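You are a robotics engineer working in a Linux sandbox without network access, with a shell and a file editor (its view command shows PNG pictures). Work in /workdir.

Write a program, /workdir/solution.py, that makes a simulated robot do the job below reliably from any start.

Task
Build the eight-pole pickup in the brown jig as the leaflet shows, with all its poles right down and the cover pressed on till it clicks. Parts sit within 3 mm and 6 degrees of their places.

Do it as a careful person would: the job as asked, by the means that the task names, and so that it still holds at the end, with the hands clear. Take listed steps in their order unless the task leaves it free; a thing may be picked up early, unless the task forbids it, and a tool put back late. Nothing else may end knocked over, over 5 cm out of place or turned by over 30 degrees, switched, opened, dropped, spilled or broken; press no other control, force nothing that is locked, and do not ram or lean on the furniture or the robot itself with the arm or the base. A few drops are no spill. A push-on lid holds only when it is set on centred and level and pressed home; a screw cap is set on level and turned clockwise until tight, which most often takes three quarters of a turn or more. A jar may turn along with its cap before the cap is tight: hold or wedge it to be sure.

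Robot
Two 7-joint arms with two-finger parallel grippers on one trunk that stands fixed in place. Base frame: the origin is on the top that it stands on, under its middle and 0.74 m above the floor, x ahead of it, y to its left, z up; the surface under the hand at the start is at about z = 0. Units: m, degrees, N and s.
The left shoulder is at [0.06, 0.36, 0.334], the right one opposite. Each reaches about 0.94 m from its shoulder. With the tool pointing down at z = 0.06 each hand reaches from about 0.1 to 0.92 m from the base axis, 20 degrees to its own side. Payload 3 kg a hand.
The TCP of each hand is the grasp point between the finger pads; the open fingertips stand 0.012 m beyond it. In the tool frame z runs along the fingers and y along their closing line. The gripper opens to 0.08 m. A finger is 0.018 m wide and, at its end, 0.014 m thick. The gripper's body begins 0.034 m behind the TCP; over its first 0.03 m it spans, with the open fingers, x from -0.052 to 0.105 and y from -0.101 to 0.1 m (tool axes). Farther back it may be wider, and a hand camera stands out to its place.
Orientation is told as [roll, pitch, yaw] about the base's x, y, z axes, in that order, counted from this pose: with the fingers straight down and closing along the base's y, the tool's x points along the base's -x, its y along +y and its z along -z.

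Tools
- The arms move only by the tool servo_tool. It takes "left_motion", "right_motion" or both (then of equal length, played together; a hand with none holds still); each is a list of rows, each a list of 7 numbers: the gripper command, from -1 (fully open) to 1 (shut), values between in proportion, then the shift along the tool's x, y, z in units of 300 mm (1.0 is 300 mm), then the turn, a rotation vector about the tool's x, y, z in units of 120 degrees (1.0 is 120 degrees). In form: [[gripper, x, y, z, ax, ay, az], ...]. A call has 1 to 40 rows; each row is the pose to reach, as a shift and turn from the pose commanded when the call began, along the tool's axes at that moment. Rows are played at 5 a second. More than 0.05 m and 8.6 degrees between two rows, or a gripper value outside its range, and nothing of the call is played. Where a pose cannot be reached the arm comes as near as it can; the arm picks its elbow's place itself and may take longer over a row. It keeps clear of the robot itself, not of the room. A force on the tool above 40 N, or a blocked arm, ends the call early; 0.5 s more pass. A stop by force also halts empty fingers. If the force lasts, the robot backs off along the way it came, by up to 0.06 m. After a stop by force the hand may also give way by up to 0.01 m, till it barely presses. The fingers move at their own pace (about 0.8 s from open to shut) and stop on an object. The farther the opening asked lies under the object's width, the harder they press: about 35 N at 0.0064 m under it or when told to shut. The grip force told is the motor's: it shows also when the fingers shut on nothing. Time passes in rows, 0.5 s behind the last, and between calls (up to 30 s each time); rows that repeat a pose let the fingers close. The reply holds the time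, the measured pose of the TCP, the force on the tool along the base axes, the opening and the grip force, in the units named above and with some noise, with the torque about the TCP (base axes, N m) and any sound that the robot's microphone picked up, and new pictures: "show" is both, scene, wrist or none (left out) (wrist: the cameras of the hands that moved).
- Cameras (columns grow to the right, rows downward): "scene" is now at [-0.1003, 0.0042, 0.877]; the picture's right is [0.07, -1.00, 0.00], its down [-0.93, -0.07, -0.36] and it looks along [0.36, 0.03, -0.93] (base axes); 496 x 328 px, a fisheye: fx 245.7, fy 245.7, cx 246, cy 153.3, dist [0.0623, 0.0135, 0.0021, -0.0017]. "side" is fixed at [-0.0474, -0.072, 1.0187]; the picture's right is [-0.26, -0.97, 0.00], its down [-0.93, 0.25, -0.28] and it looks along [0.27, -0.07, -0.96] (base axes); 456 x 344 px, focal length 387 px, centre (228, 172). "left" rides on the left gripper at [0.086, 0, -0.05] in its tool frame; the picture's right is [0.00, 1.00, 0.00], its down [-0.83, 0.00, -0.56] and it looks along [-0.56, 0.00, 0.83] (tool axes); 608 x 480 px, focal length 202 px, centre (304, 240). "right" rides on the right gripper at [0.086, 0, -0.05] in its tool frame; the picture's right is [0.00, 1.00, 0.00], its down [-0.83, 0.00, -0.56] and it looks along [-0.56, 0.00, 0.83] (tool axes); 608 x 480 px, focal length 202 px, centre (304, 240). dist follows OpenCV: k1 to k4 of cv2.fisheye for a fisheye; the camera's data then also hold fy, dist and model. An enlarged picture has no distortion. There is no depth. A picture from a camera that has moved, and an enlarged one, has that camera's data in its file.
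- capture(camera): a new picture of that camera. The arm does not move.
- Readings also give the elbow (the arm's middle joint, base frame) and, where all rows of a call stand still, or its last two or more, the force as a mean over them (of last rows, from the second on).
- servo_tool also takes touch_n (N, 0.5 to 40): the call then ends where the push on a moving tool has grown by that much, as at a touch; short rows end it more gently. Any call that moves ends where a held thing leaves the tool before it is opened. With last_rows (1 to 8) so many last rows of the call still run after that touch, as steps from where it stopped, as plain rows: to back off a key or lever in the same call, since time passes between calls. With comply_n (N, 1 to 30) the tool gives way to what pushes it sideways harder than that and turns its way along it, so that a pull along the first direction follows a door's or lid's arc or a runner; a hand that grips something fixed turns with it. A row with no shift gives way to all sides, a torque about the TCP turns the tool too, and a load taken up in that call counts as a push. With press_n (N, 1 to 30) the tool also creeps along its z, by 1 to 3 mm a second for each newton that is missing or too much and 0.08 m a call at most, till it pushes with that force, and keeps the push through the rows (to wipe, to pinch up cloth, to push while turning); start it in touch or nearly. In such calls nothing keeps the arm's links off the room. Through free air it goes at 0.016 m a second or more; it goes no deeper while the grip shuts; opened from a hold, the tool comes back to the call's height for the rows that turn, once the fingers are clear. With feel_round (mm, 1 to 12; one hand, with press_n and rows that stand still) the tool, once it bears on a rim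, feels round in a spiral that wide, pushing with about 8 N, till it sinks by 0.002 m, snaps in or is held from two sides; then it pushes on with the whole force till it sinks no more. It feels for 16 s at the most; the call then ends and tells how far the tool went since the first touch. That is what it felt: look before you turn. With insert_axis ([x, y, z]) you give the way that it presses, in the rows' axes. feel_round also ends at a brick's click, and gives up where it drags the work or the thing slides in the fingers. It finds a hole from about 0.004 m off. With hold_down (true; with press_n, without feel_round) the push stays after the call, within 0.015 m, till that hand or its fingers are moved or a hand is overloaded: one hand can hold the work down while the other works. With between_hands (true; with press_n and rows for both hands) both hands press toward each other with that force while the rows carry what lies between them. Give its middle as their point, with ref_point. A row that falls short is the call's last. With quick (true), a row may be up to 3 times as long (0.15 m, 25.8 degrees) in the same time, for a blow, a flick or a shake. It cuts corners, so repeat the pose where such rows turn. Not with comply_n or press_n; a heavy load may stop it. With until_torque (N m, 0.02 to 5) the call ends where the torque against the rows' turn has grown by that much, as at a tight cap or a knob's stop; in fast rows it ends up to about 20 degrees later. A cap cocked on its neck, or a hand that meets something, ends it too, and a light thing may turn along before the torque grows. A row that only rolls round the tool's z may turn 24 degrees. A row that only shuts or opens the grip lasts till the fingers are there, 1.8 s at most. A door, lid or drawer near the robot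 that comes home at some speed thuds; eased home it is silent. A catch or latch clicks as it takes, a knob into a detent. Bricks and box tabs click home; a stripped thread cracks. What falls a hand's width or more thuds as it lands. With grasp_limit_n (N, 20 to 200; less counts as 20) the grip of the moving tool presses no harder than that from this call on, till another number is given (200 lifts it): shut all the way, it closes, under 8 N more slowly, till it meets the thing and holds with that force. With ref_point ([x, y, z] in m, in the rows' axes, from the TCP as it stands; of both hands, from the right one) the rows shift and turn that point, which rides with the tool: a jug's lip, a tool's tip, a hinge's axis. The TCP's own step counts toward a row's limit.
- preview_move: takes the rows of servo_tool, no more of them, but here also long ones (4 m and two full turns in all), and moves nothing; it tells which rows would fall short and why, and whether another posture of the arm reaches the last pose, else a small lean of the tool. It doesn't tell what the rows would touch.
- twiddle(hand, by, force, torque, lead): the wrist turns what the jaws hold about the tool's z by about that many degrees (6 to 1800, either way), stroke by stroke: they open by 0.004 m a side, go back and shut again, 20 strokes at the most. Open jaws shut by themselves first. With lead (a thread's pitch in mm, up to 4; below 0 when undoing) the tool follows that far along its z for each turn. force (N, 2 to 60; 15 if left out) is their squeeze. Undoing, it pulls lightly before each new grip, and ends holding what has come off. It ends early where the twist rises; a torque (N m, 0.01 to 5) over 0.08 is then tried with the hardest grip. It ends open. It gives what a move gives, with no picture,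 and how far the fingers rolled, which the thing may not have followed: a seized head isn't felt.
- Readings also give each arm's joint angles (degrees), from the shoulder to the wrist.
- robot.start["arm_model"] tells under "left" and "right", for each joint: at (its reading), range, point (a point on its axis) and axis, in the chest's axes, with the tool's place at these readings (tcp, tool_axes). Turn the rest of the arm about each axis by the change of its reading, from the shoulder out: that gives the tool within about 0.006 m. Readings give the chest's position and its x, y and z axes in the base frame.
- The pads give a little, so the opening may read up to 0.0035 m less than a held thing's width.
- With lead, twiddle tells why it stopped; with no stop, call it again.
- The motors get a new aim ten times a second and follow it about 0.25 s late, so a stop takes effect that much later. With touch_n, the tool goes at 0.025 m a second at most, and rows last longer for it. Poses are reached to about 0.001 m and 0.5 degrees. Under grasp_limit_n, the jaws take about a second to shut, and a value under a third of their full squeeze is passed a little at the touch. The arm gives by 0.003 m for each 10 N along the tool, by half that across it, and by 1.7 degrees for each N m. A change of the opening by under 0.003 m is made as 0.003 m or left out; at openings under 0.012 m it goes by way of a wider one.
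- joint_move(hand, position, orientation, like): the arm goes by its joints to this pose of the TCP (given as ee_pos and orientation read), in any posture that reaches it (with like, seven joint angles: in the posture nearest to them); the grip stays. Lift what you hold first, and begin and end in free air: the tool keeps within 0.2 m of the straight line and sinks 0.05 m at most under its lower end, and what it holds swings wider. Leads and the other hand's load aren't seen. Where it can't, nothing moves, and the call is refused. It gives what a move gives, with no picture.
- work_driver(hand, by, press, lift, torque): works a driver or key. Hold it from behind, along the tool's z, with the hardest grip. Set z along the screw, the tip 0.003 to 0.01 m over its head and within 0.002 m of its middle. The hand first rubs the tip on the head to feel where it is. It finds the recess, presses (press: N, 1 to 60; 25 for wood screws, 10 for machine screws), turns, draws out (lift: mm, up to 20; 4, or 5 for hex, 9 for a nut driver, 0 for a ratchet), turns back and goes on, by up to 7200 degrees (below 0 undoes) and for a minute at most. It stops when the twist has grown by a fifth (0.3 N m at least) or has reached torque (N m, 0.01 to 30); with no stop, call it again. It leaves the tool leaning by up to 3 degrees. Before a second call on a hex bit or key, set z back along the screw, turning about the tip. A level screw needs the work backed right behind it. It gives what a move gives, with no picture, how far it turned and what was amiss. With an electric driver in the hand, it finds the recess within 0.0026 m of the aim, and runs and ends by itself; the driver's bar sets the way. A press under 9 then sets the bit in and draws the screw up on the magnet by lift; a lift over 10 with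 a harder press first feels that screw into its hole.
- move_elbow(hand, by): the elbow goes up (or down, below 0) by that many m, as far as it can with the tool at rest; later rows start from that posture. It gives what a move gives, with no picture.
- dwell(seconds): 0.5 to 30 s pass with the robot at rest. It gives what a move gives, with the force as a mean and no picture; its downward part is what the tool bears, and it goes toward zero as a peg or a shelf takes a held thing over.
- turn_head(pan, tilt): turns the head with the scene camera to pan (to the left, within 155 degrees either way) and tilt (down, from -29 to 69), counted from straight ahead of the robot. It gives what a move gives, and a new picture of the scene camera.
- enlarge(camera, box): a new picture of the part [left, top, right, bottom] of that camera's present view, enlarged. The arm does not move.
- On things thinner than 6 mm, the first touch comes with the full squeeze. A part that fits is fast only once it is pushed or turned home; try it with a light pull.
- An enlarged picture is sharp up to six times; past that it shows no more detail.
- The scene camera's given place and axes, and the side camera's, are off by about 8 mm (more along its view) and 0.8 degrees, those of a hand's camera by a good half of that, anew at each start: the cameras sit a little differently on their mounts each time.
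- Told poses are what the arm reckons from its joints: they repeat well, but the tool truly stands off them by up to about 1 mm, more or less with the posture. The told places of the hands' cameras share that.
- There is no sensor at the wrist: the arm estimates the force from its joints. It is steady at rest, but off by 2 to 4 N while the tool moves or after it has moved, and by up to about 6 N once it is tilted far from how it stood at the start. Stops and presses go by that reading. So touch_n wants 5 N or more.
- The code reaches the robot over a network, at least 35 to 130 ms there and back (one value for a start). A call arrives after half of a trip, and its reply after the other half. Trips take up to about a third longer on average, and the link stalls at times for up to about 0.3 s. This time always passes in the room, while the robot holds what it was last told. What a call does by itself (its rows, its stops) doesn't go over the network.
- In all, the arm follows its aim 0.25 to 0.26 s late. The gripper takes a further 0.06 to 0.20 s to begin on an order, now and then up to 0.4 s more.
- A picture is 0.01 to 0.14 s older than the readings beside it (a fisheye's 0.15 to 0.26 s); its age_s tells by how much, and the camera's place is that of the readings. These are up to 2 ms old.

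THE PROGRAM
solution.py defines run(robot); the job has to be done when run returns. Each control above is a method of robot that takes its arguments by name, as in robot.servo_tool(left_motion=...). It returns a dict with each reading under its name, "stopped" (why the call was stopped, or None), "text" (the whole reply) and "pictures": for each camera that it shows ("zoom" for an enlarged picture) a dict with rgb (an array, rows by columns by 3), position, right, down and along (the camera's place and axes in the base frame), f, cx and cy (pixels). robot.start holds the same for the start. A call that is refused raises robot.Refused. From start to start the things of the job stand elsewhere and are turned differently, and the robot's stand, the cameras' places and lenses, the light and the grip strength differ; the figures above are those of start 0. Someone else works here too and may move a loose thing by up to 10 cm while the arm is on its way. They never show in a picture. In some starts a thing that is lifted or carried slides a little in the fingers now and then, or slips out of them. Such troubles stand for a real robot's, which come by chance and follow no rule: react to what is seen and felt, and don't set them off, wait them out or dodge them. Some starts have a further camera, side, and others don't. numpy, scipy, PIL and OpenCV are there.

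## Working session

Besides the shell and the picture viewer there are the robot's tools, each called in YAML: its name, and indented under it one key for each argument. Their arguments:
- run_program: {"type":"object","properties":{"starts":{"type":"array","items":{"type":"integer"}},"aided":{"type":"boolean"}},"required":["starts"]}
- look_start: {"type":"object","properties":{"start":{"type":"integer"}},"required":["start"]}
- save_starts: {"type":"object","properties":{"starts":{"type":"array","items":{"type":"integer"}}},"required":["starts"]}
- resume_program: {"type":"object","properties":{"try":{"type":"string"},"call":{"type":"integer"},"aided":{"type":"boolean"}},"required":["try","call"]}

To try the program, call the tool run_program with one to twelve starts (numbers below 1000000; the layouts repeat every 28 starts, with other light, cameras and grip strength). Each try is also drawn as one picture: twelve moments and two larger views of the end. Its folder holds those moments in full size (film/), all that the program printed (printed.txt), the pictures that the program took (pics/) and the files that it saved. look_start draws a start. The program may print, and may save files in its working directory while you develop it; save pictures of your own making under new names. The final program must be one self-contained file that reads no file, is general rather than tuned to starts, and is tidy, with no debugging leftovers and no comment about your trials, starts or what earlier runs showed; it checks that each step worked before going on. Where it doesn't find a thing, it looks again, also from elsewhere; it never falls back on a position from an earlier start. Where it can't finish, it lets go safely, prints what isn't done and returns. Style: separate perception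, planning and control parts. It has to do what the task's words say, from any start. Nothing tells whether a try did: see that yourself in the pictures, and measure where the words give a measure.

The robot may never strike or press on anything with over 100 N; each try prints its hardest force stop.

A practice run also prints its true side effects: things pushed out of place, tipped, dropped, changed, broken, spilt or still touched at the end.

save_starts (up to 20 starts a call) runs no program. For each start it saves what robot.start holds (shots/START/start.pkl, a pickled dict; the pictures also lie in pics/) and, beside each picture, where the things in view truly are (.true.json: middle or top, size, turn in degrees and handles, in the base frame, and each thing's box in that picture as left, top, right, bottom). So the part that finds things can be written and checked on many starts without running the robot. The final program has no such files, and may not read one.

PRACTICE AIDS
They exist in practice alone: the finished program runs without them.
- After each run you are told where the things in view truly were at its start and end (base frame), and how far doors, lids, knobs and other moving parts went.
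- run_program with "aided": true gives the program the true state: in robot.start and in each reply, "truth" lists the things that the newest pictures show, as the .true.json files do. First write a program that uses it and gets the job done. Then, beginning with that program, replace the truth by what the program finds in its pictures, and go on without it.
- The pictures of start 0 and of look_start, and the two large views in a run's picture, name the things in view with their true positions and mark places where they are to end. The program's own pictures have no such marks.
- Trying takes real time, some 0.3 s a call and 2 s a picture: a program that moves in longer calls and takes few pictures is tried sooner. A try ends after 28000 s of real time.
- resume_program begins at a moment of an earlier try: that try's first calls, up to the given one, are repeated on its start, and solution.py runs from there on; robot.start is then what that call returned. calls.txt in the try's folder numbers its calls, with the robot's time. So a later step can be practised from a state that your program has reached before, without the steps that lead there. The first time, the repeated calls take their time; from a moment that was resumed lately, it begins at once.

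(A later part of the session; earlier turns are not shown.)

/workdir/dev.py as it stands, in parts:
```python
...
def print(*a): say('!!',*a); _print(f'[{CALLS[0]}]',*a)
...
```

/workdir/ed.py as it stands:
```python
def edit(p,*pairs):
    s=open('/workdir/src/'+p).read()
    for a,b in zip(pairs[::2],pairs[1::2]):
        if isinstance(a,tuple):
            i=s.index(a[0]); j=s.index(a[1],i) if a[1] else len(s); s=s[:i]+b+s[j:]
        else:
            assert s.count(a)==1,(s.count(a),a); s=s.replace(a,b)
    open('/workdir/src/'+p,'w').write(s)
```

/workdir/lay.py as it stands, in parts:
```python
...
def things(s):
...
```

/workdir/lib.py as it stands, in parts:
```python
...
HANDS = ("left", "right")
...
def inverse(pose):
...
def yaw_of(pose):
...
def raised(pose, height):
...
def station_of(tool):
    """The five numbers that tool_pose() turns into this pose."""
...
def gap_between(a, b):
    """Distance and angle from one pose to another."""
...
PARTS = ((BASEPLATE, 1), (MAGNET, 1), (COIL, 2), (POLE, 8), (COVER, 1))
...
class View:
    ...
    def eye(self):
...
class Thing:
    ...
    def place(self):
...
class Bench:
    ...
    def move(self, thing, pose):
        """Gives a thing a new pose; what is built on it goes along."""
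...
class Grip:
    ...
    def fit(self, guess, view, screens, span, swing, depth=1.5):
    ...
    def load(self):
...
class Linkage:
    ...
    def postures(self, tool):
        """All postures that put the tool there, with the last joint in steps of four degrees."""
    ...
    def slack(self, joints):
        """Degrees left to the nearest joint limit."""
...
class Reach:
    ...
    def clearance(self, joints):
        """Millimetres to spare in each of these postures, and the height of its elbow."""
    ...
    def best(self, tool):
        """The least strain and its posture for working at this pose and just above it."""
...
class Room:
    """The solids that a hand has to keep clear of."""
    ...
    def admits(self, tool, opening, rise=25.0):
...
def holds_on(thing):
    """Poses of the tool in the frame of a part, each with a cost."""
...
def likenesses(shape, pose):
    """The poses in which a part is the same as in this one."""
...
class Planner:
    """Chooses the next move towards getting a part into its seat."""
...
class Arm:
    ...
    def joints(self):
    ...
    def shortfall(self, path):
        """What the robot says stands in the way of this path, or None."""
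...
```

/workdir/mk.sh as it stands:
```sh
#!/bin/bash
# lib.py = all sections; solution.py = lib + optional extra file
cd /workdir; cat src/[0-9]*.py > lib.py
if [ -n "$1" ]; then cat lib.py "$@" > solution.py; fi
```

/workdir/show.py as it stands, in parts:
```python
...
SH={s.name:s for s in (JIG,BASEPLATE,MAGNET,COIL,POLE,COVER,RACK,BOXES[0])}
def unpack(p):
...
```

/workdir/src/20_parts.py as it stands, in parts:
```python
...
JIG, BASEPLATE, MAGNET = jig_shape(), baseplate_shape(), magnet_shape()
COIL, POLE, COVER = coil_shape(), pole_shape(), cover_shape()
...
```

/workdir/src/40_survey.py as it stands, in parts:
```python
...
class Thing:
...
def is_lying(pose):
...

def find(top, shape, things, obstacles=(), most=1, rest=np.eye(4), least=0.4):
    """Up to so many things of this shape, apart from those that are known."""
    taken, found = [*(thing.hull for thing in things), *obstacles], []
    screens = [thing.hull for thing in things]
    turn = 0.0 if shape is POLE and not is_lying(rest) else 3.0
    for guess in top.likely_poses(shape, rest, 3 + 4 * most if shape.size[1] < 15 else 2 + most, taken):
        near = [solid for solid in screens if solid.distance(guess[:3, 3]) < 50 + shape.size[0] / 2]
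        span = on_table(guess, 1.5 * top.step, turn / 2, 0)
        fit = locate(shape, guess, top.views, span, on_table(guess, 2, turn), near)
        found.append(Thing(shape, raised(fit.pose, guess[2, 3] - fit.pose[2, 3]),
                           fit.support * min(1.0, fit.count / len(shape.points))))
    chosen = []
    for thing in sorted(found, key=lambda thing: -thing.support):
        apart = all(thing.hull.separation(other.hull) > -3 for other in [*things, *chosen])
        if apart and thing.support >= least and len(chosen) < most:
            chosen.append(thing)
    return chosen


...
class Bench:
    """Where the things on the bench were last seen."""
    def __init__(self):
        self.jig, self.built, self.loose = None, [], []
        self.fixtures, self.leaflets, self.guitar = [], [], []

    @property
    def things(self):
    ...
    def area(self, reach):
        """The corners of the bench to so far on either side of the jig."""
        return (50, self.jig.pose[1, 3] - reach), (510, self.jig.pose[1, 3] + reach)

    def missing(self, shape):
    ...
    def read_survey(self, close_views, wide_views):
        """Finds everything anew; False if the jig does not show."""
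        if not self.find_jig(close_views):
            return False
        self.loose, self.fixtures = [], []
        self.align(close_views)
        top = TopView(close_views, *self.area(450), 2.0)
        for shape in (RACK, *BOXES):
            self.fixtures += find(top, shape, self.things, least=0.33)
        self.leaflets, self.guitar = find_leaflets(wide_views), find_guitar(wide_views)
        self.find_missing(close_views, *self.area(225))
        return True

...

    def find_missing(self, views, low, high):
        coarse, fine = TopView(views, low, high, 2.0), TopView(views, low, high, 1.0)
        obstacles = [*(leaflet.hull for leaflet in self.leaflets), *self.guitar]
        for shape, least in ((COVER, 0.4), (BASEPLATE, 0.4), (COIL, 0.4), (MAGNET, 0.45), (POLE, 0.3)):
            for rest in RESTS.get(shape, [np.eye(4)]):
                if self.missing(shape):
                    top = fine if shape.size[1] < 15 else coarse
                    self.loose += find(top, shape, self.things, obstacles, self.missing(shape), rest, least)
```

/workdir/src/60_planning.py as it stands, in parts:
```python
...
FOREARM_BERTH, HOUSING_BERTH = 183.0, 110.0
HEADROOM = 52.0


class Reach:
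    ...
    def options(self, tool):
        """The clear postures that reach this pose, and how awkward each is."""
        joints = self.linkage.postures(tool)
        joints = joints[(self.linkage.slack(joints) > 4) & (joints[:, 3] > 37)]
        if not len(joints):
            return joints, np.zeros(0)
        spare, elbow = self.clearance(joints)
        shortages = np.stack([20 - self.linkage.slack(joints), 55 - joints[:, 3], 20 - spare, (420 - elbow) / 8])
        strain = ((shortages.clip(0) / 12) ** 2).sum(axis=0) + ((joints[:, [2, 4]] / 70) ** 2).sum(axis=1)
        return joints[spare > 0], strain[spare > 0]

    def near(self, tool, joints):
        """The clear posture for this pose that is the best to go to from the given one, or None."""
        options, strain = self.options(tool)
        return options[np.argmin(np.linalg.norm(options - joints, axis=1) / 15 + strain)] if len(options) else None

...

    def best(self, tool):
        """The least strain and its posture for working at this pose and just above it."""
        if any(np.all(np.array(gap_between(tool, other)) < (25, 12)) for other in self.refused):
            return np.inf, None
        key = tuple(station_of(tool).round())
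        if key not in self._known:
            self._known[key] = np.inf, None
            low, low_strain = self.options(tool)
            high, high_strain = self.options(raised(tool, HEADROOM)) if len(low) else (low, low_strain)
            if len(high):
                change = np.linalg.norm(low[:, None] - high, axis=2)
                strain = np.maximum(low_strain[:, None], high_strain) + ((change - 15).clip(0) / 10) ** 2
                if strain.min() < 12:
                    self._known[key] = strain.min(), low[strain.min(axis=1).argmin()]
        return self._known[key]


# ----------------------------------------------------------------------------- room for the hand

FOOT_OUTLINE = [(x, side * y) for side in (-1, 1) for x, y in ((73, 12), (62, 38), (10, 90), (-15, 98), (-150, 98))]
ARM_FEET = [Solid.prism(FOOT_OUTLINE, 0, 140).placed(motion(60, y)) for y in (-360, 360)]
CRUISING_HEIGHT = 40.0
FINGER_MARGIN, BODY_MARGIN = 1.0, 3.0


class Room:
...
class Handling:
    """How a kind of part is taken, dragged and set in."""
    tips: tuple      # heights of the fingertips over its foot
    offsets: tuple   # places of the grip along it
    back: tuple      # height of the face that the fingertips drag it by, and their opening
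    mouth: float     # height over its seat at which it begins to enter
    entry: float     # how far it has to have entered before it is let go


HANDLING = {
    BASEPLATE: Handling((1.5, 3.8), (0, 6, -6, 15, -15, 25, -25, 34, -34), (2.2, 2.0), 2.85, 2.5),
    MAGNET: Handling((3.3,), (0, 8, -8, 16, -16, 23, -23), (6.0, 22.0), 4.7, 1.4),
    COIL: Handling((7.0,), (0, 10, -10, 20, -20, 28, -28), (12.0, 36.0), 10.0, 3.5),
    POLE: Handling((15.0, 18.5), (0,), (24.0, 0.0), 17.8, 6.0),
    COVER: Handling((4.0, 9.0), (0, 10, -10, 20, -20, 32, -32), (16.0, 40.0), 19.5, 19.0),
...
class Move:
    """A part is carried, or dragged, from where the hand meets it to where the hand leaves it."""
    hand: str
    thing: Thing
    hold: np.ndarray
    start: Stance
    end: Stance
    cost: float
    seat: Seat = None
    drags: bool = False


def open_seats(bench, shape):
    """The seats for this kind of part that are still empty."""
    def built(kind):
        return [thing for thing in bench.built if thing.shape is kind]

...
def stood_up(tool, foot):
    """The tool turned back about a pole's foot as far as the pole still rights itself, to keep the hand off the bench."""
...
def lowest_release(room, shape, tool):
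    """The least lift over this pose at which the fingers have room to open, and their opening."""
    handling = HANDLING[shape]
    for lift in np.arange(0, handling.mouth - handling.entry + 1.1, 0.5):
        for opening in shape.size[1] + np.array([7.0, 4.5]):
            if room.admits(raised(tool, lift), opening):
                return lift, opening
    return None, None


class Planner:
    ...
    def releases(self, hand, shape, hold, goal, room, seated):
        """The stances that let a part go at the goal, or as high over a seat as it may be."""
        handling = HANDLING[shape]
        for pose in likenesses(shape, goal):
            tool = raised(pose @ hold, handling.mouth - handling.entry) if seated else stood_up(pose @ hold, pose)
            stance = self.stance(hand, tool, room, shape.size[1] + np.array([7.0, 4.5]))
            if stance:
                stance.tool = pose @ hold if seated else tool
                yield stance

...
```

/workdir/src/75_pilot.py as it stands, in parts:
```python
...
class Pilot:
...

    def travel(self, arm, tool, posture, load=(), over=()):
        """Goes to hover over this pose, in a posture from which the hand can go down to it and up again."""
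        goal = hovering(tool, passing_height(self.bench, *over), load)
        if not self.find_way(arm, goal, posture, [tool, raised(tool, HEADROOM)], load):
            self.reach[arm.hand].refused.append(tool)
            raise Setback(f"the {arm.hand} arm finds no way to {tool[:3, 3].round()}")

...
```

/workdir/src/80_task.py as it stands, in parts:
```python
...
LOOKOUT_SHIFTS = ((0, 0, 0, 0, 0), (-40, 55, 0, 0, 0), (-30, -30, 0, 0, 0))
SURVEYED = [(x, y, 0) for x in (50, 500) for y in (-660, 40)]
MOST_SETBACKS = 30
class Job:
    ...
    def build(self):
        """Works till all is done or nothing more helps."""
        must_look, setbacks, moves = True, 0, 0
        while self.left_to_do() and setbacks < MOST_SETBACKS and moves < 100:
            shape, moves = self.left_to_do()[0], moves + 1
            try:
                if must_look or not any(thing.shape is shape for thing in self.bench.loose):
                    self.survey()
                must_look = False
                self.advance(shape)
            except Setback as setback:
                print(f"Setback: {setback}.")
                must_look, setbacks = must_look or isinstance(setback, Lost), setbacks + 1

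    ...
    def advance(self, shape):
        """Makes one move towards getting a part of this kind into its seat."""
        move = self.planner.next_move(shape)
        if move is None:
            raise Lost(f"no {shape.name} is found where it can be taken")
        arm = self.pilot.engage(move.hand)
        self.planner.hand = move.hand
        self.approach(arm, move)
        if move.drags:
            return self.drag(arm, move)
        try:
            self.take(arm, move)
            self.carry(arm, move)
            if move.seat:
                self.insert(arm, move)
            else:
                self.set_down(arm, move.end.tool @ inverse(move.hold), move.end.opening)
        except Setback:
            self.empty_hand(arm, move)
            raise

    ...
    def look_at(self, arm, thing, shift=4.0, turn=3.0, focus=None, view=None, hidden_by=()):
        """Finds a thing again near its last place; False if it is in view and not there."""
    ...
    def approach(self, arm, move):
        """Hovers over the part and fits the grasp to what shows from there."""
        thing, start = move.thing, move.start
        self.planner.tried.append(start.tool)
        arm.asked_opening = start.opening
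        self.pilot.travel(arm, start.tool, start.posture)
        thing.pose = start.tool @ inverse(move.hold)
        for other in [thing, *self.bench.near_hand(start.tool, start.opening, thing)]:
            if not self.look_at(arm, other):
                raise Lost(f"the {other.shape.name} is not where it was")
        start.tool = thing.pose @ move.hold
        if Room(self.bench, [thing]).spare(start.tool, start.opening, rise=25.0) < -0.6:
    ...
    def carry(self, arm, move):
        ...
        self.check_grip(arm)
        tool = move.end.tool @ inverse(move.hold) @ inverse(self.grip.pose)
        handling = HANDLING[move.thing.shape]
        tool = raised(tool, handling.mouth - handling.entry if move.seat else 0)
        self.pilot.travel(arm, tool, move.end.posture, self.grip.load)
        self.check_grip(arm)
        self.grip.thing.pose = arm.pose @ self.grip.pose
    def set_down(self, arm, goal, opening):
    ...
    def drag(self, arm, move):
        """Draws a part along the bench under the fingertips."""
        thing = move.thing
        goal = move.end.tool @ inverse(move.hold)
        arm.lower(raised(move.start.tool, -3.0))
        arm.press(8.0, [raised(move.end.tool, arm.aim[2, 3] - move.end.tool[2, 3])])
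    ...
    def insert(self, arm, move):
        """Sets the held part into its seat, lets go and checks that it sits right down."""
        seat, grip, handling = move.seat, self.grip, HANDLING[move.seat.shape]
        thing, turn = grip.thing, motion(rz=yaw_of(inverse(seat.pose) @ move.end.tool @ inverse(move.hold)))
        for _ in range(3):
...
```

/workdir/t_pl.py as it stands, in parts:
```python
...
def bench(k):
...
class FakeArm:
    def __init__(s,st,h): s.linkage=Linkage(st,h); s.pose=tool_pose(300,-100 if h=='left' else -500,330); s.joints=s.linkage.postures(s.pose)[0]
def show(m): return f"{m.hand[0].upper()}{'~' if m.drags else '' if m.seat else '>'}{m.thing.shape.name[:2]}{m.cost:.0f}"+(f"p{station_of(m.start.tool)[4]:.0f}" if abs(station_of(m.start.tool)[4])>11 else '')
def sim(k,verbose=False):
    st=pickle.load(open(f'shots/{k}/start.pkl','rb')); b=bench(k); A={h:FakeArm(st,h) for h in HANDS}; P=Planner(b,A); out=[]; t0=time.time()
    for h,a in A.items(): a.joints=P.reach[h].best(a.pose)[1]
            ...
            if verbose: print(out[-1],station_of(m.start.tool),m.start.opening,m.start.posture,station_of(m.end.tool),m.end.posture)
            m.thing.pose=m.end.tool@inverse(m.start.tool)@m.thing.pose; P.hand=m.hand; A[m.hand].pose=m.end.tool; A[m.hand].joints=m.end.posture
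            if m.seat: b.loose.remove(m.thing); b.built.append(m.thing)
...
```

```bash
cd /workdir && cat > t_why.py <<'E'
from t_pl import *
import lib
k=int(sys.argv[1]); xy=np.array([float(sys.argv[2]),float(sys.argv[3])]); keep=sys.argv[4] if len(sys.argv)>4 else 'all'
st=pickle.load(open(f'shots/{k}/start.pkl','rb')); b=bench(k); A={h:FakeArm(st,h) for h in HANDS}; P=Planner(b,A)
th=min(b.loose,key=lambda t:np.linalg.norm(t.place[:2]-xy)); print(th.shape.name,th.place,yaw_of(th.pose),'jig',b.jig.place,yaw_of(b.jig.pose))
order=[s for s,_ in PARTS]
b.loose=[t for t in b.loose if t is th or order.index(t.shape)>order.index(th.shape)]
room=Room(b,[th]); out=[]
for c,hold in holds_on(th):
  for pose in likenesses(th.shape,th.pose):
    tool=pose@hold
    if not room.admits(tool,th.shape.size[1]+4.5): continue
    for h in HANDS:
        R=P.reach[h]; v=[]
        for t in (tool,raised(tool,40),raised(tool,52)):
            j=R.linkage.postures(t); j=j[(R.linkage.slack(j)>4)&(j[:,3]>37)]
            v.append(R.clearance(j)[0].max() if len(j) else -99)
        out.append((min(v),h,station_of(tool).round(),np.round(v),round(c,1),R.best(tool)[0]))
for h in HANDS:
    for o in sorted([o for o in out if o[1]==h],key=lambda o:-o[0])[:6]: print(*o[1:])
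E
export OMP_NUM_THREADS=1; python t_why.py 3 192 -369; python t_why.py 17 193 -381; python t_why.py 2 204 -381; grep -n "MOVE\|SURVEY\|!!" runs/018_start17/trace.txt | cut -c1-200 | head
```

```text
pole [ 192. -369.   12.] 3.531578261481117e-09 jig [ 324. -294.    8.] 89.9231768328657
left [ 192. -369.   33.  180.  -27.] [-1. -1. -1.] 3.3 inf
left [ 192. -369.   30.  180.  -27.] [-1. -1. -1.] 3.0 inf
left [ 192. -369.   30.  165.  -27.] [-4. -4. -4.] 3.0 inf
left [ 192. -369.   33.  165.  -27.] [-4. -4. -4.] 3.3 inf
left [ 192. -369.   30. -165.  -27.] [-6. -6. -6.] 3.0 inf
left [ 192. -369.   33. -165.  -27.] [-6. -6. -6.] 3.3 inf
right [ 192. -369.   29.  180.  -20.] [-9. -9. -9.] 1.8 inf
right [ 192. -369.   33.  180.  -20.] [-9. -9. -9.] 2.1 inf
right [ 192. -369.   29.  165.  -20.] [-11. -11. -11.] 1.8 inf
right [ 192. -369.   33.  165.  -20.] [-11. -11. -11.] 2.1 inf
right [ 192. -369.   29.  135.  -20.] [-12. -12. -12.] 1.8 inf
right [ 192. -369.   33.  135.  -20.] [-12. -12. -12.] 2.1 inf
magnet [ 193. -381.    3.] -49.00000000000001 jig [ 325. -196.   10.] 89.99089322997892
left [ 203. -393.   17.  131.  -10.] [-99. -10. -10.] 1.4 inf
left [ 208. -398.   17.  131.  -10.] [-99 -99 -99] 2.2 inf
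right [ 208. -398.   17.  131.  -10.] [-0. -0. -0.] 2.2 inf
right [ 203. -393.   17.  131.  -10.] [-6. -6. -6.] 1.4 inf
coil [ 204. -381.    6.] 90.66398067892995 jig [ 324. -395.    8.] 90.01190685781333
17:[46] SURVEY True (324.68,-195.39,0.00) yaw 89.96 tilt [0.01 0.02] [('cover', 294.0, -34.0, 8.0, 0.7), ('baseplate', 237.0, -213.0, 9.0, 0.73), ('coil', 438.0, -143.0, 6.0, 0.7), ('coil', 125.0, -15
18:[46] MOVE baseplate ('left', 'baseplate', 'seat', 0.4, '[ 237. -213.   13. -126.   -0.]', np.float64(57.6), '[ 325. -195.   27.  -90.   -0.]')
42:[67] MOVE magnet ('right', 'magnet', 'relay', 21.4, '[ 208. -398.   17.  131.  -10.]', np.float64(16.3), '[ 240. -237.   17.   90.  -10.]')
53:[78] !! Setback: the magnet is not where it was.
65:[118] SURVEY True (325.08,-194.42,0.00) yaw 89.85 tilt [0.01 0.01] [('cover', 294.0, -33.0, 8.0, 0.72), ('coil', 438.0, -143.0, 6.0, 0.68), ('coil', 125.0, -155.0, 6.0, 0.64), ('magnet', 275.0, -37
66:[118] MOVE magnet ('left', 'magnet', 'seat', 3.1, '[ 275. -373.   15.  -47.    0.]', np.float64(22.8), '[ 325. -194.   31.  -90.    0.]')
91:[138] MOVE coil ('left', 'coil', 'seat', 0.3, '[ 125. -155.   19.  -71.   -0.]', np.float64(33.5), '[ 313. -194.   41.  -90.    0.]')
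122:[164] MOVE coil ('left', 'coil', 'drag', 4.8, '[ 442. -144.   26.  -14.  -22.]', 36.0, '[ 441. -131.   26.  -39.  -22.]')
131:[172] MOVE coil ('left', 'coil', 'seat', 1.6, '[ 430. -137.   21. -140.   20.]', np.float64(33.5), '[ 337. -205.   43.  -90.   20.]')
159:[197] MOVE pole ('left', 'pole', 'seat', 0.3, '[ 371. -213.   27.  -15.    0.]', np.float64(20.5), '[ 314. -166.   43.  -15.   -0.]')
```

```bash
cd /workdir && cat > /tmp/e1.py <<'E'
import sys; sys.path.insert(0,'/workdir')
from ed import edit
edit('60_planning.py',
'HEADROOM = 52.0\n','HEADROOM = 52.0\nDOUBTFUL, HOPELESS = 25.0, -12.0\n',
('        shortages = np.stack([20 - self','    def near(self'),
'''        shortages = np.stack([20 - self.linkage.slack(joints), 55 - joints[:, 3], 20 - spare, (420 - elbow) / 8])
        strain = ((shortages.clip(0) / 12) ** 2).sum(axis=0) + ((joints[:, [2, 4]] / 70) ** 2).sum(axis=1)
        return joints[spare > HOPELESS], (strain + 0.4 * (3 - spare).clip(0))[spare > HOPELESS]

''',
('    def best(self, tool):','\n\n# ---------'),
'''    def best(self, tool):
        """The least strain and its posture for working at this pose and just above it."""
        key = tuple(station_of(tool).round())
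        if key not in self._known:
            self._known[key] = np.inf, None
            low, low_strain = self.options(tool)
            high, high_strain = self.options(raised(tool, HEADROOM)) if len(low) else (low, low_strain)
            if len(high):
                change = np.linalg.norm(low[:, None] - high, axis=2)
                strain = np.maximum(low_strain[:, None], high_strain) + ((change - 15).clip(0) / 10) ** 2
                if strain.min() < 18:
                    self._known[key] = strain.min(), low[strain.min(axis=1).argmin()]
        strain, posture = self._known[key]
        for other, spare in self.refused if posture is not None else ():
            if np.all(np.array(gap_between(tool, other)) < (25, 12)) and self.spare(posture) < spare + 3:
                return np.inf, None
        return strain, posture

    def spare(self, posture):
        return min(self.clearance(posture)[0][0], DOUBTFUL)

    def refuse(self, tool, posture):
        """Rules out this pose and those near it that leave the arm no more room."""
        self.refused.append((tool, self.spare(posture)))
''')
edit('75_pilot.py','self.reach[arm.hand].refused.append(tool)','self.reach[arm.hand].refuse(tool, posture)',
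'''    def travel(self''','''    def can_reach(self, arm, tool, posture):
        """Asks the robot about a pose that leaves the arm little room."""
        reach = self.reach[arm.hand]
        if reach.spare(posture) < DOUBTFUL and any(
                "no clear posture" in (arm.shortfall([raised(tool, height)]) or "") for height in (0, HEADROOM)):
            reach.refuse(tool, posture)
            return False
        return True

    def travel(self''')
edit('60_planning.py','''        handling = HANDLING[shape]
        for pose in likenesses(shape, goal):
            tool = raised(pose @ hold, handling.mouth - handling.entry) if seated else stood_up(pose @ hold, pose)
            stance = self.stance(hand, tool, room, shape.size[1] + np.array([7.0, 4.5]))
            if stance:
                stance.tool = pose @ hold if seated else tool
                yield stance
''','''        for pose in likenesses(shape, goal):
            tool = raised(pose @ hold, HANDLING[shape].drop) if seated else stood_up(pose @ hold, pose)
            stance = self.stance(hand, tool, room, shape.size[1] + np.array([7.0, 4.5]))
            if stance:
                yield stance
''','''before it is let go
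''','''before it is let go

    @property
    def drop(self):
        """The greatest height over its seat at which it may be let go."""
        return self.mouth - self.entry
''','''    handling = HANDLING[shape]
    for lift in np.arange(0, handling.mouth - handling.entry + 1.1, 0.5):''','''    for lift in np.arange(0, HANDLING[shape].drop + 1.1, 0.5):''',
'''    drags: bool = False
''','''    drags: bool = False

    @property
    def goal(self):
        """The part's pose at the end, before it sinks into a seat."""
        return self.end.tool @ inverse(self.hold)
''')
edit('80_task.py','''        self.planner.hand = move.hand
''','''        self.planner.hand = move.hand
        if not all(self.pilot.can_reach(arm, stance.tool, stance.posture) for stance in (move.start, move.end)):
            return None
''','self.set_down(arm, move.end.tool @ inverse(move.hold), move.end.opening)','self.set_down(arm, move.goal, move.end.opening)',
'''        tool = move.end.tool @ inverse(move.hold) @ inverse(self.grip.pose)
        handling = HANDLING[move.thing.shape]
        tool = raised(tool, handling.mouth - handling.entry if move.seat else 0)
        self.pilot.travel(arm, tool, move.end.posture, self.grip.load)
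''','''        self.pilot.travel(arm, move.goal @ inverse(self.grip.pose), move.end.posture, self.grip.load)
''','''        thing = move.thing
        goal = move.end.tool @ inverse(move.hold)
''','''        thing, goal = move.thing, move.goal
''','inverse(seat.pose) @ move.end.tool @ inverse(move.hold)','inverse(seat.pose) @ move.goal','moves < 100','moves < 200')
E
python /tmp/e1.py; sed -i 's/m.thing.pose=m.end.tool@inverse(m.start.tool)@m.thing.pose;/m.thing.pose=raised(m.goal,-HANDLING[m.thing.shape].drop) if m.seat else flattened(m.goal,0);/' t_pl.py; sed -i 's/^def show(m): return f"{m.hand\[0\].upper()}/def show(m): return f"{m.hand[0].upper()}/' t_pl.py; ./mk.sh; export OMP_NUM_THREADS=1; (python t_pl.py 2 3 4 12 13 > /tmp/a.txt 2>&1 &  python t_pl.py 14 15 17 19 21 > /tmp/b.txt 2>&1; wait); cat /tmp/a.txt /tmp/b.txt
```

```text
2 Lba1 R>ma18p40(13s) Lma4 L~co12p-22 Lco3 R>co20p40(34s) Lco7 Lpo0 Lpo1 Rpo5p20(23s) Rpo2p20(5s) Rpo3p20 Rpo3p20 Rpo3p30 Rpo3p30 Lco7p30 98s
3 Lba1 Lma1 Lco8p30 L~co0 Lco3p20 Lpo0 Lpo0 Lpo0 Lpo0 Lpo0 Lpo0 Lpo1 Lpo9p-27 Lco1 13s
4 Lba0 Lma9 Lco1 L~co3 Lco1 Lpo0 Lpo0 Lpo0 Lpo0 Lpo0 Lpo0 Lpo1 Lpo0 Lco0 9s
12 Lba0 Lma9p30 Lco2 L>po0 L~co3p-12 Lco2 Lpo0 Lpo0 Lpo0 Lpo0 Lpo1 Lpo1p20 Lco0 9s
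13 Lba2 Rma5p30 Lco5 Lco4 Lpo0 Lpo0 Lpo0 Lpo0 Lpo1 Lpo0 Lpo0 Lpo5p-27 Lco0 11s
14 L~ba4p-22 Lba3 R>ma15p20(45s) Lma5 R~co10p-12 Rco7p30 R~co3 Lco4 Lpo0 Lpo0 Lpo0 Lpo3(8s) Rpo4p20(8s) Rpo4p30(4s) Rpo6p40 R>po16p40(12s) Rpo5p40 Lco4 101s
15 L>ba14p30(7s) Lba0 Lma5p20 Lco0 L~co5p-22 Lco1 Lpo0 Lpo0 Lpo0 Lpo0 Lco0 13s
17 Lba0 L~ma17p42 Lma4 Lco0 L~co7p30 Lco1 Lpo0 Lpo0 Lpo0 Lpo0 Lpo0 Lpo0 Lpo0 Lpo0 Lco0 7s
19 Lba0 Lma5p20 Lco1 Lco5 Lpo1 Lpo0 Lpo0 Lpo1 Lpo2p20 Lco0 7s
21 Lba0 Lma2p20 Lco8p30 L~co5p-22 Lco1 Lpo1 Lpo1 Lpo1 Lpo3p20 Rpo4p20(6s) Rpo3p30 Rpo7p30 Lco3 22s
```

```bash
cd /workdir && python - <<'E'
import lay,numpy as np
np.set_printoptions(suppress=True,precision=0,linewidth=200)
import collections
R=collections.defaultdict(list)
for s in range(28):
    T=lay.things(s)
    print(s,collections.Counter(t['name'].split()[0] for t in T).get('steel'),end='; ')
    for t in T: R[t['name']].append(np.array(t['centre'])*1e3)
print()
for k,v in R.items(): v=np.array(v); print(k,len(v),v.min(axis=0),v.max(axis=0))
E
grep -h SURVEY runs/018_start*/trace.txt | cut -c1-60 | sort -u | head -20; sed -n 1,12p runs/018_start16/printed.txt | cut -c1-300
```

```text
0 6; 1 6; 2 7; 3 8; 4 8; 5 7; 6 4; 7 8; 8 6; 9 3; 10 7; 11 4; 12 6; 13 8; 14 8; 15 4; 16 7; 17 8; 18 7; 19 5; 20 8; 21 7; 22 2; 23 6; 24 5; 25 6; 26 6; 27 4; 
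brass baseplate 28 [  97. -317.    9.] [246. -41.   9.]
flat ceramic magnet 28 [  88. -545.    3.] [ 358. -117.    3.]
wound copper coil 56 [  82. -539.    6.] [457. -43.   6.]
steel pole piece 171 [  72. -608.    5.] [469. -14.  12.]
cream pickup cover 28 [ 236. -299.    8.] [411. -33.   8.]
boxed tuner set 26 [ 300. -675.   17.] [ 300. -575.   17.]
pickup leaflet 26 [ 570. -250.  133.] [ 596. -110.  133.]
carton leaflet 17 [ 504. -720.  133.] [ 504. -720.  133.]
boxed knob set 13 [ 300. -700.   15.] [ 300. -700.   15.]
boxed pickup 26 [ 225. -560.   18.] [ 225. -460.   18.]
brown shipping carton left bottom flap 2 [  30. -800.    8.] [  30. -800.    8.]
brown shipping carton left wall 2 [ 115. -800.    8.] [ 115. -800.    8.]
hardware leaflet 6 [614. 180. 133.] [614. 380. 133.]
brown shipping carton front bottom flap 2 [  26. -830.    2.] [  26. -830.    2.]
teal guitar body 6 [346. 121.  35.] [346. 221.  35.]
brown shipping carton left top flap 6 [ 200. -600.    8.] [ 200. -600.    8.]
brown shipping carton front top flap 2 [ 204. -630.    2.] [ 204. -630.    2.]
boxed bridge 1 [ 300. -820.   14.] [ 300. -820.   14.]
[108] SURVEY True (323.92,-194.33,0.00) yaw 89.75 tilt [0.01
[118] SURVEY True (325.08,-194.42,0.00) yaw 89.85 tilt [0.01
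[143] SURVEY True (325.20,-194.98,0.00) yaw 90.08 tilt [ 0. 
[179] SURVEY True (325.20,-194.98,0.00) yaw 90.08 tilt [ 0. 
[215] SURVEY True (325.20,-194.98,0.00) yaw 90.08 tilt [ 0. 
[249] SURVEY True (325.20,-194.98,0.00) yaw 90.08 tilt [ 0. 
[285] SURVEY True (325.20,-194.98,0.00) yaw 90.08 tilt [ 0. 
[377] SURVEY True (324.65,-195.27,-0.01) yaw 89.80 tilt [0.0
[44] SURVEY True (325.09,-195.01,0.00) yaw 89.91 tilt [-0.  
[45] SURVEY True (324.59,-194.05,0.00) yaw 89.83 tilt [0.01 
[45] SURVEY True (324.61,-195.52,0.00) yaw 90.12 tilt [ 0. -
[45] SURVEY True (324.67,-195.95,0.00) yaw 90.02 tilt [0. 0.
[46] SURVEY True (324.28,-195.55,0.00) yaw 90.02 tilt [0.   
[46] SURVEY True (324.57,-194.99,0.00) yaw 89.99 tilt [0.01 
[46] SURVEY True (324.68,-195.39,0.00) yaw 89.96 tilt [0.01 
[46] SURVEY True (324.69,-394.86,0.00) yaw 89.98 tilt [0.01 
[143] Setback: no coil is found where it can be taken.
[179] Setback: no coil is found where it can be taken.
[215] Setback: no coil is found where it can be taken.
[249] Setback: no coil is found where it can be taken.
[285] Setback: no coil is found where it can be taken.
[285] Not put in: coil, pole, pole, pole, pole, pole, pole, pole, pole, cover
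real 502 calls 285
```

View /workdir/start0/pics/000_scene.png

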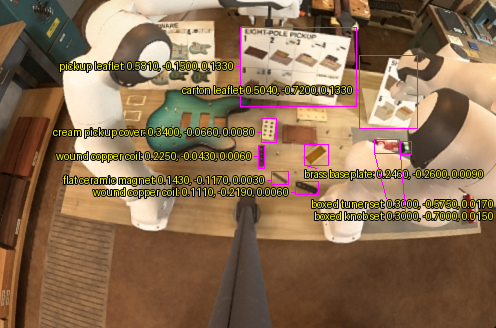

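```bash
cd /workdir && python - <<'E'
import lay,numpy as np
for s in range(40):
    for t in lay.things(s):
        if 'pole' in t['name'] and t['centre'][2]<0.0115: print(s,t)
print([ (s,[ (round(t['centre'][0]*1e3),round(t['centre'][1]*1e3)) for t in lay.things(s) if 'pole' in t['name']][:3]) for s in (0,28,1,29)])
E
```

```text
22 {'name': 'steel pole piece', 'centre': [0.382, -0.205, 0.005], 'size': [0.01, 0.01, 0.024], 'yaw': -73.0, 'tilt': 90, 'foot_top_z': [-0.001, 0.01], 'box': [173, 0, 191, 31]}
25 {'name': 'steel pole piece', 'centre': [0.391, -0.162, 0.005], 'size': [0.01, 0.01, 0.024], 'yaw': 101.0, 'tilt': 90, 'foot_top_z': [-0.001, 0.01], 'box': [216, 97, 228, 117]}
[(0, [(341, -415), (435, -35), (454, -104)]), (28, [(341, -415), (435, -35), (454, -104)]), (1, [(446, -21), (408, -404), (372, -166)]), (29, [(446, -21), (408, -404), (372, -166)])]
```

```bash
cd /workdir && cat > /tmp/e1.py <<'E'
import sys; sys.path.insert(0,'/workdir')
from ed import edit
edit('40_survey.py',
'''def find(top, shape, things, obstacles=(), most=1, rest=np.eye(4), least=0.4):
    """Up to so many things of this shape, apart from those that are known."""''',
'''def find(top, shape, things, obstacles=(), most=1, rest=np.eye(4), least=0.4, doubted=()):
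    """Up to so many things of this shape, apart from those that are known; at doubted places they count for less."""''',
'''        found.append(Thing(shape, raised(fit.pose, guess[2, 3] - fit.pose[2, 3]),
                           fit.support * min(1.0, fit.count / len(shape.points))))
''','''        thing = Thing(shape, raised(fit.pose, guess[2, 3] - fit.pose[2, 3]))
        doubts = sum(other.shape is shape and np.linalg.norm(other.place - thing.place) < 6 for other in doubted)
        thing.support = fit.support * min(1.0, fit.count / len(shape.points)) * 0.8 ** doubts
        found.append(thing)
''',
'''        self.fixtures, self.leaflets, self.guitar = [], [], []
''','''        self.fixtures, self.leaflets, self.guitar = [], [], []
        self.doubted = []
''',
'''        return (50, self.jig.pose[1, 3] - reach), (510, self.jig.pose[1, 3] + reach)''',
'''        return (50, self.jig.pose[1, 3] - reach), (435 + reach / 3, self.jig.pose[1, 3] + reach)''',
'''        self.find_missing(close_views, *self.area(225))
''','''        for reach, strictness in ((260, 1.0), (380, 1.0), (260, 0.75)):
            self.find_missing(close_views, *self.area(reach), strictness)
''',
'''    def find_missing(self, views, low, high):''','''    def find_missing(self, views, low, high, strictness):''',
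'''                    self.loose += find(top, shape, self.things, obstacles, self.missing(shape), rest, least)''',
'''                    self.loose += find(top, shape, self.things, obstacles, self.missing(shape), rest,
                                       strictness * least, self.doubted)''',
'(POLE, 0.3)','(POLE, 0.32)')
edit('80_task.py','''            if not self.look_at(arm, other):
''','''            if not self.look_at(arm, other):
                self.bench.doubted.append(other)
''','''        if move is None:
''','''        if move is None:
            for reach in self.planner.reach.values():
                reach.refused.clear()
''','SURVEYED = [(x, y, 0) for x in (50, 500) for y in (-660, 40)]','SURVEYED = [(x, y, 0) for x in (50, 520) for y in (-700, 60)]')
E
python /tmp/e1.py; ./mk.sh dev.py; cat > t_sv3.py <<'E'
# replay logged surveys
import sys,time,lay,glob,re
from show import *
KEY=dict(baseplate='brass',magnet='flat',coil='wound',pole='steel',cover='cream')
for d in sys.argv[1:]:
    d,*idx=d.split(':'); E=[e for e in load(d) if e['tag']=='survey']; e=E[int(idx[0]) if idx else 0]; T=lay.things(int(d.split('start')[1])%28)
    b=Bench(); t0=time.time()
    if e['built']: b.jig=Thing(JIG,e['jig']); b.built=[Thing(SH[n],p) for n,p in e['built']]
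    b.read_survey([unpack(p) for p in e['close']],[unpack(p) for p in e['wide']])
    err=lambda th:min([np.linalg.norm(np.array(t['centre'][:2])*1e3-th.place[:2]) for t in T if KEY[th.shape.name] in t['name']])
    print(d,' '.join(f"{t.shape.name[:3]}{'L' if is_lying(t.pose) else ''}{t.support:.2f}/{err(t):.0f}" for t in b.loose),'| miss',[s.name for s,_ in PARTS if b.missing(s)],[f'{t.shape.name}{t.support:.2f}' for t in b.fixtures],f'{time.time()-t0:.0f}s',flush=True)
E
export OMP_NUM_THREADS=1; (python t_sv3.py runs/018_start1[3-6] > /tmp/a.txt 2>&1 & python t_sv3.py runs/018_start1[7-9] runs/018_start20 > /tmp/b.txt 2>&1; wait); cat /tmp/a.txt /tmp/b.txt
```

```text
runs/018_start13 cov0.72/0 bas0.50/1 coi0.63/2 coi0.43/3 mag0.65/1 pol0.70/2 pol0.66/1 pol0.62/1 pol0.58/1 pol0.58/2 pol0.57/2 pol0.55/2 pol0.54/1 | miss [] ['rack0.65', 'box0.56', 'box0.50'] 16s
runs/018_start14 cov0.72/1 bas0.74/1 coi0.72/1 coi0.68/0 mag0.70/0 pol0.66/0 pol0.65/0 pol0.64/0 pol0.62/0 pol0.60/1 pol0.58/0 pol0.54/0 pol0.52/1 | miss [] ['rack0.67', 'box0.48', 'box0.58'] 17s
runs/018_start15 cov0.63/1 bas0.71/1 coi0.72/1 coi0.72/1 mag0.51/1 pol0.68/0 pol0.66/1 pol0.63/1 pol0.63/130 pol0.61/1 pol0.61/151 pol0.60/225 pol0.59/105 | miss [] ['rack0.70', 'box0.52', 'box0.58'] 15s
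runs/018_start16 cov0.71/1 bas0.72/1 coi0.61/1 coi0.41/0 mag0.67/1 pol0.72/0 pol0.67/1 pol0.66/0 pol0.66/0 pol0.65/0 pol0.65/0 pol0.63/50 pol0.62/0 | miss [] ['rack0.62', 'box0.48', 'box0.47'] 16s
runs/018_start17 cov0.70/1 bas0.73/0 coi0.69/0 coi0.61/0 mag0.62/0 pol0.69/0 pol0.69/0 pol0.66/0 pol0.66/0 pol0.65/1 pol0.64/0 pol0.61/1 pol0.59/1 | miss [] ['rack0.66', 'box0.53', 'box0.52'] 15s
runs/018_start18 cov0.75/0 bas0.68/0 coi0.69/0 coi0.66/0 mag0.60/1 pol0.69/0 pol0.68/0 pol0.65/0 pol0.62/1 pol0.62/0 pol0.59/0 pol0.57/0 pol0.50/114 | miss [] ['rack0.66', 'box0.58', 'box0.57'] 19s
runs/018_start19 cov0.67/1 bas0.72/1 coi0.66/1 coi0.62/1 mag0.79/1 pol0.67/0 pol0.65/1 pol0.64/178 pol0.64/1 pol0.57/127 pol0.57/161 pol0.53/1 pol0.49/1 | miss [] ['rack0.65', 'box0.47', 'box0.58'] 19s
runs/018_start20 cov0.75/0 bas0.66/0 coi0.74/0 coi0.63/1 mag0.67/0 pol0.76/0 pol0.75/1 pol0.73/1 pol0.72/1 pol0.71/1 pol0.71/1 pol0.66/1 pol0.63/1 | miss [] ['rack0.68', 'box0.52', 'box0.59'] 18s
```

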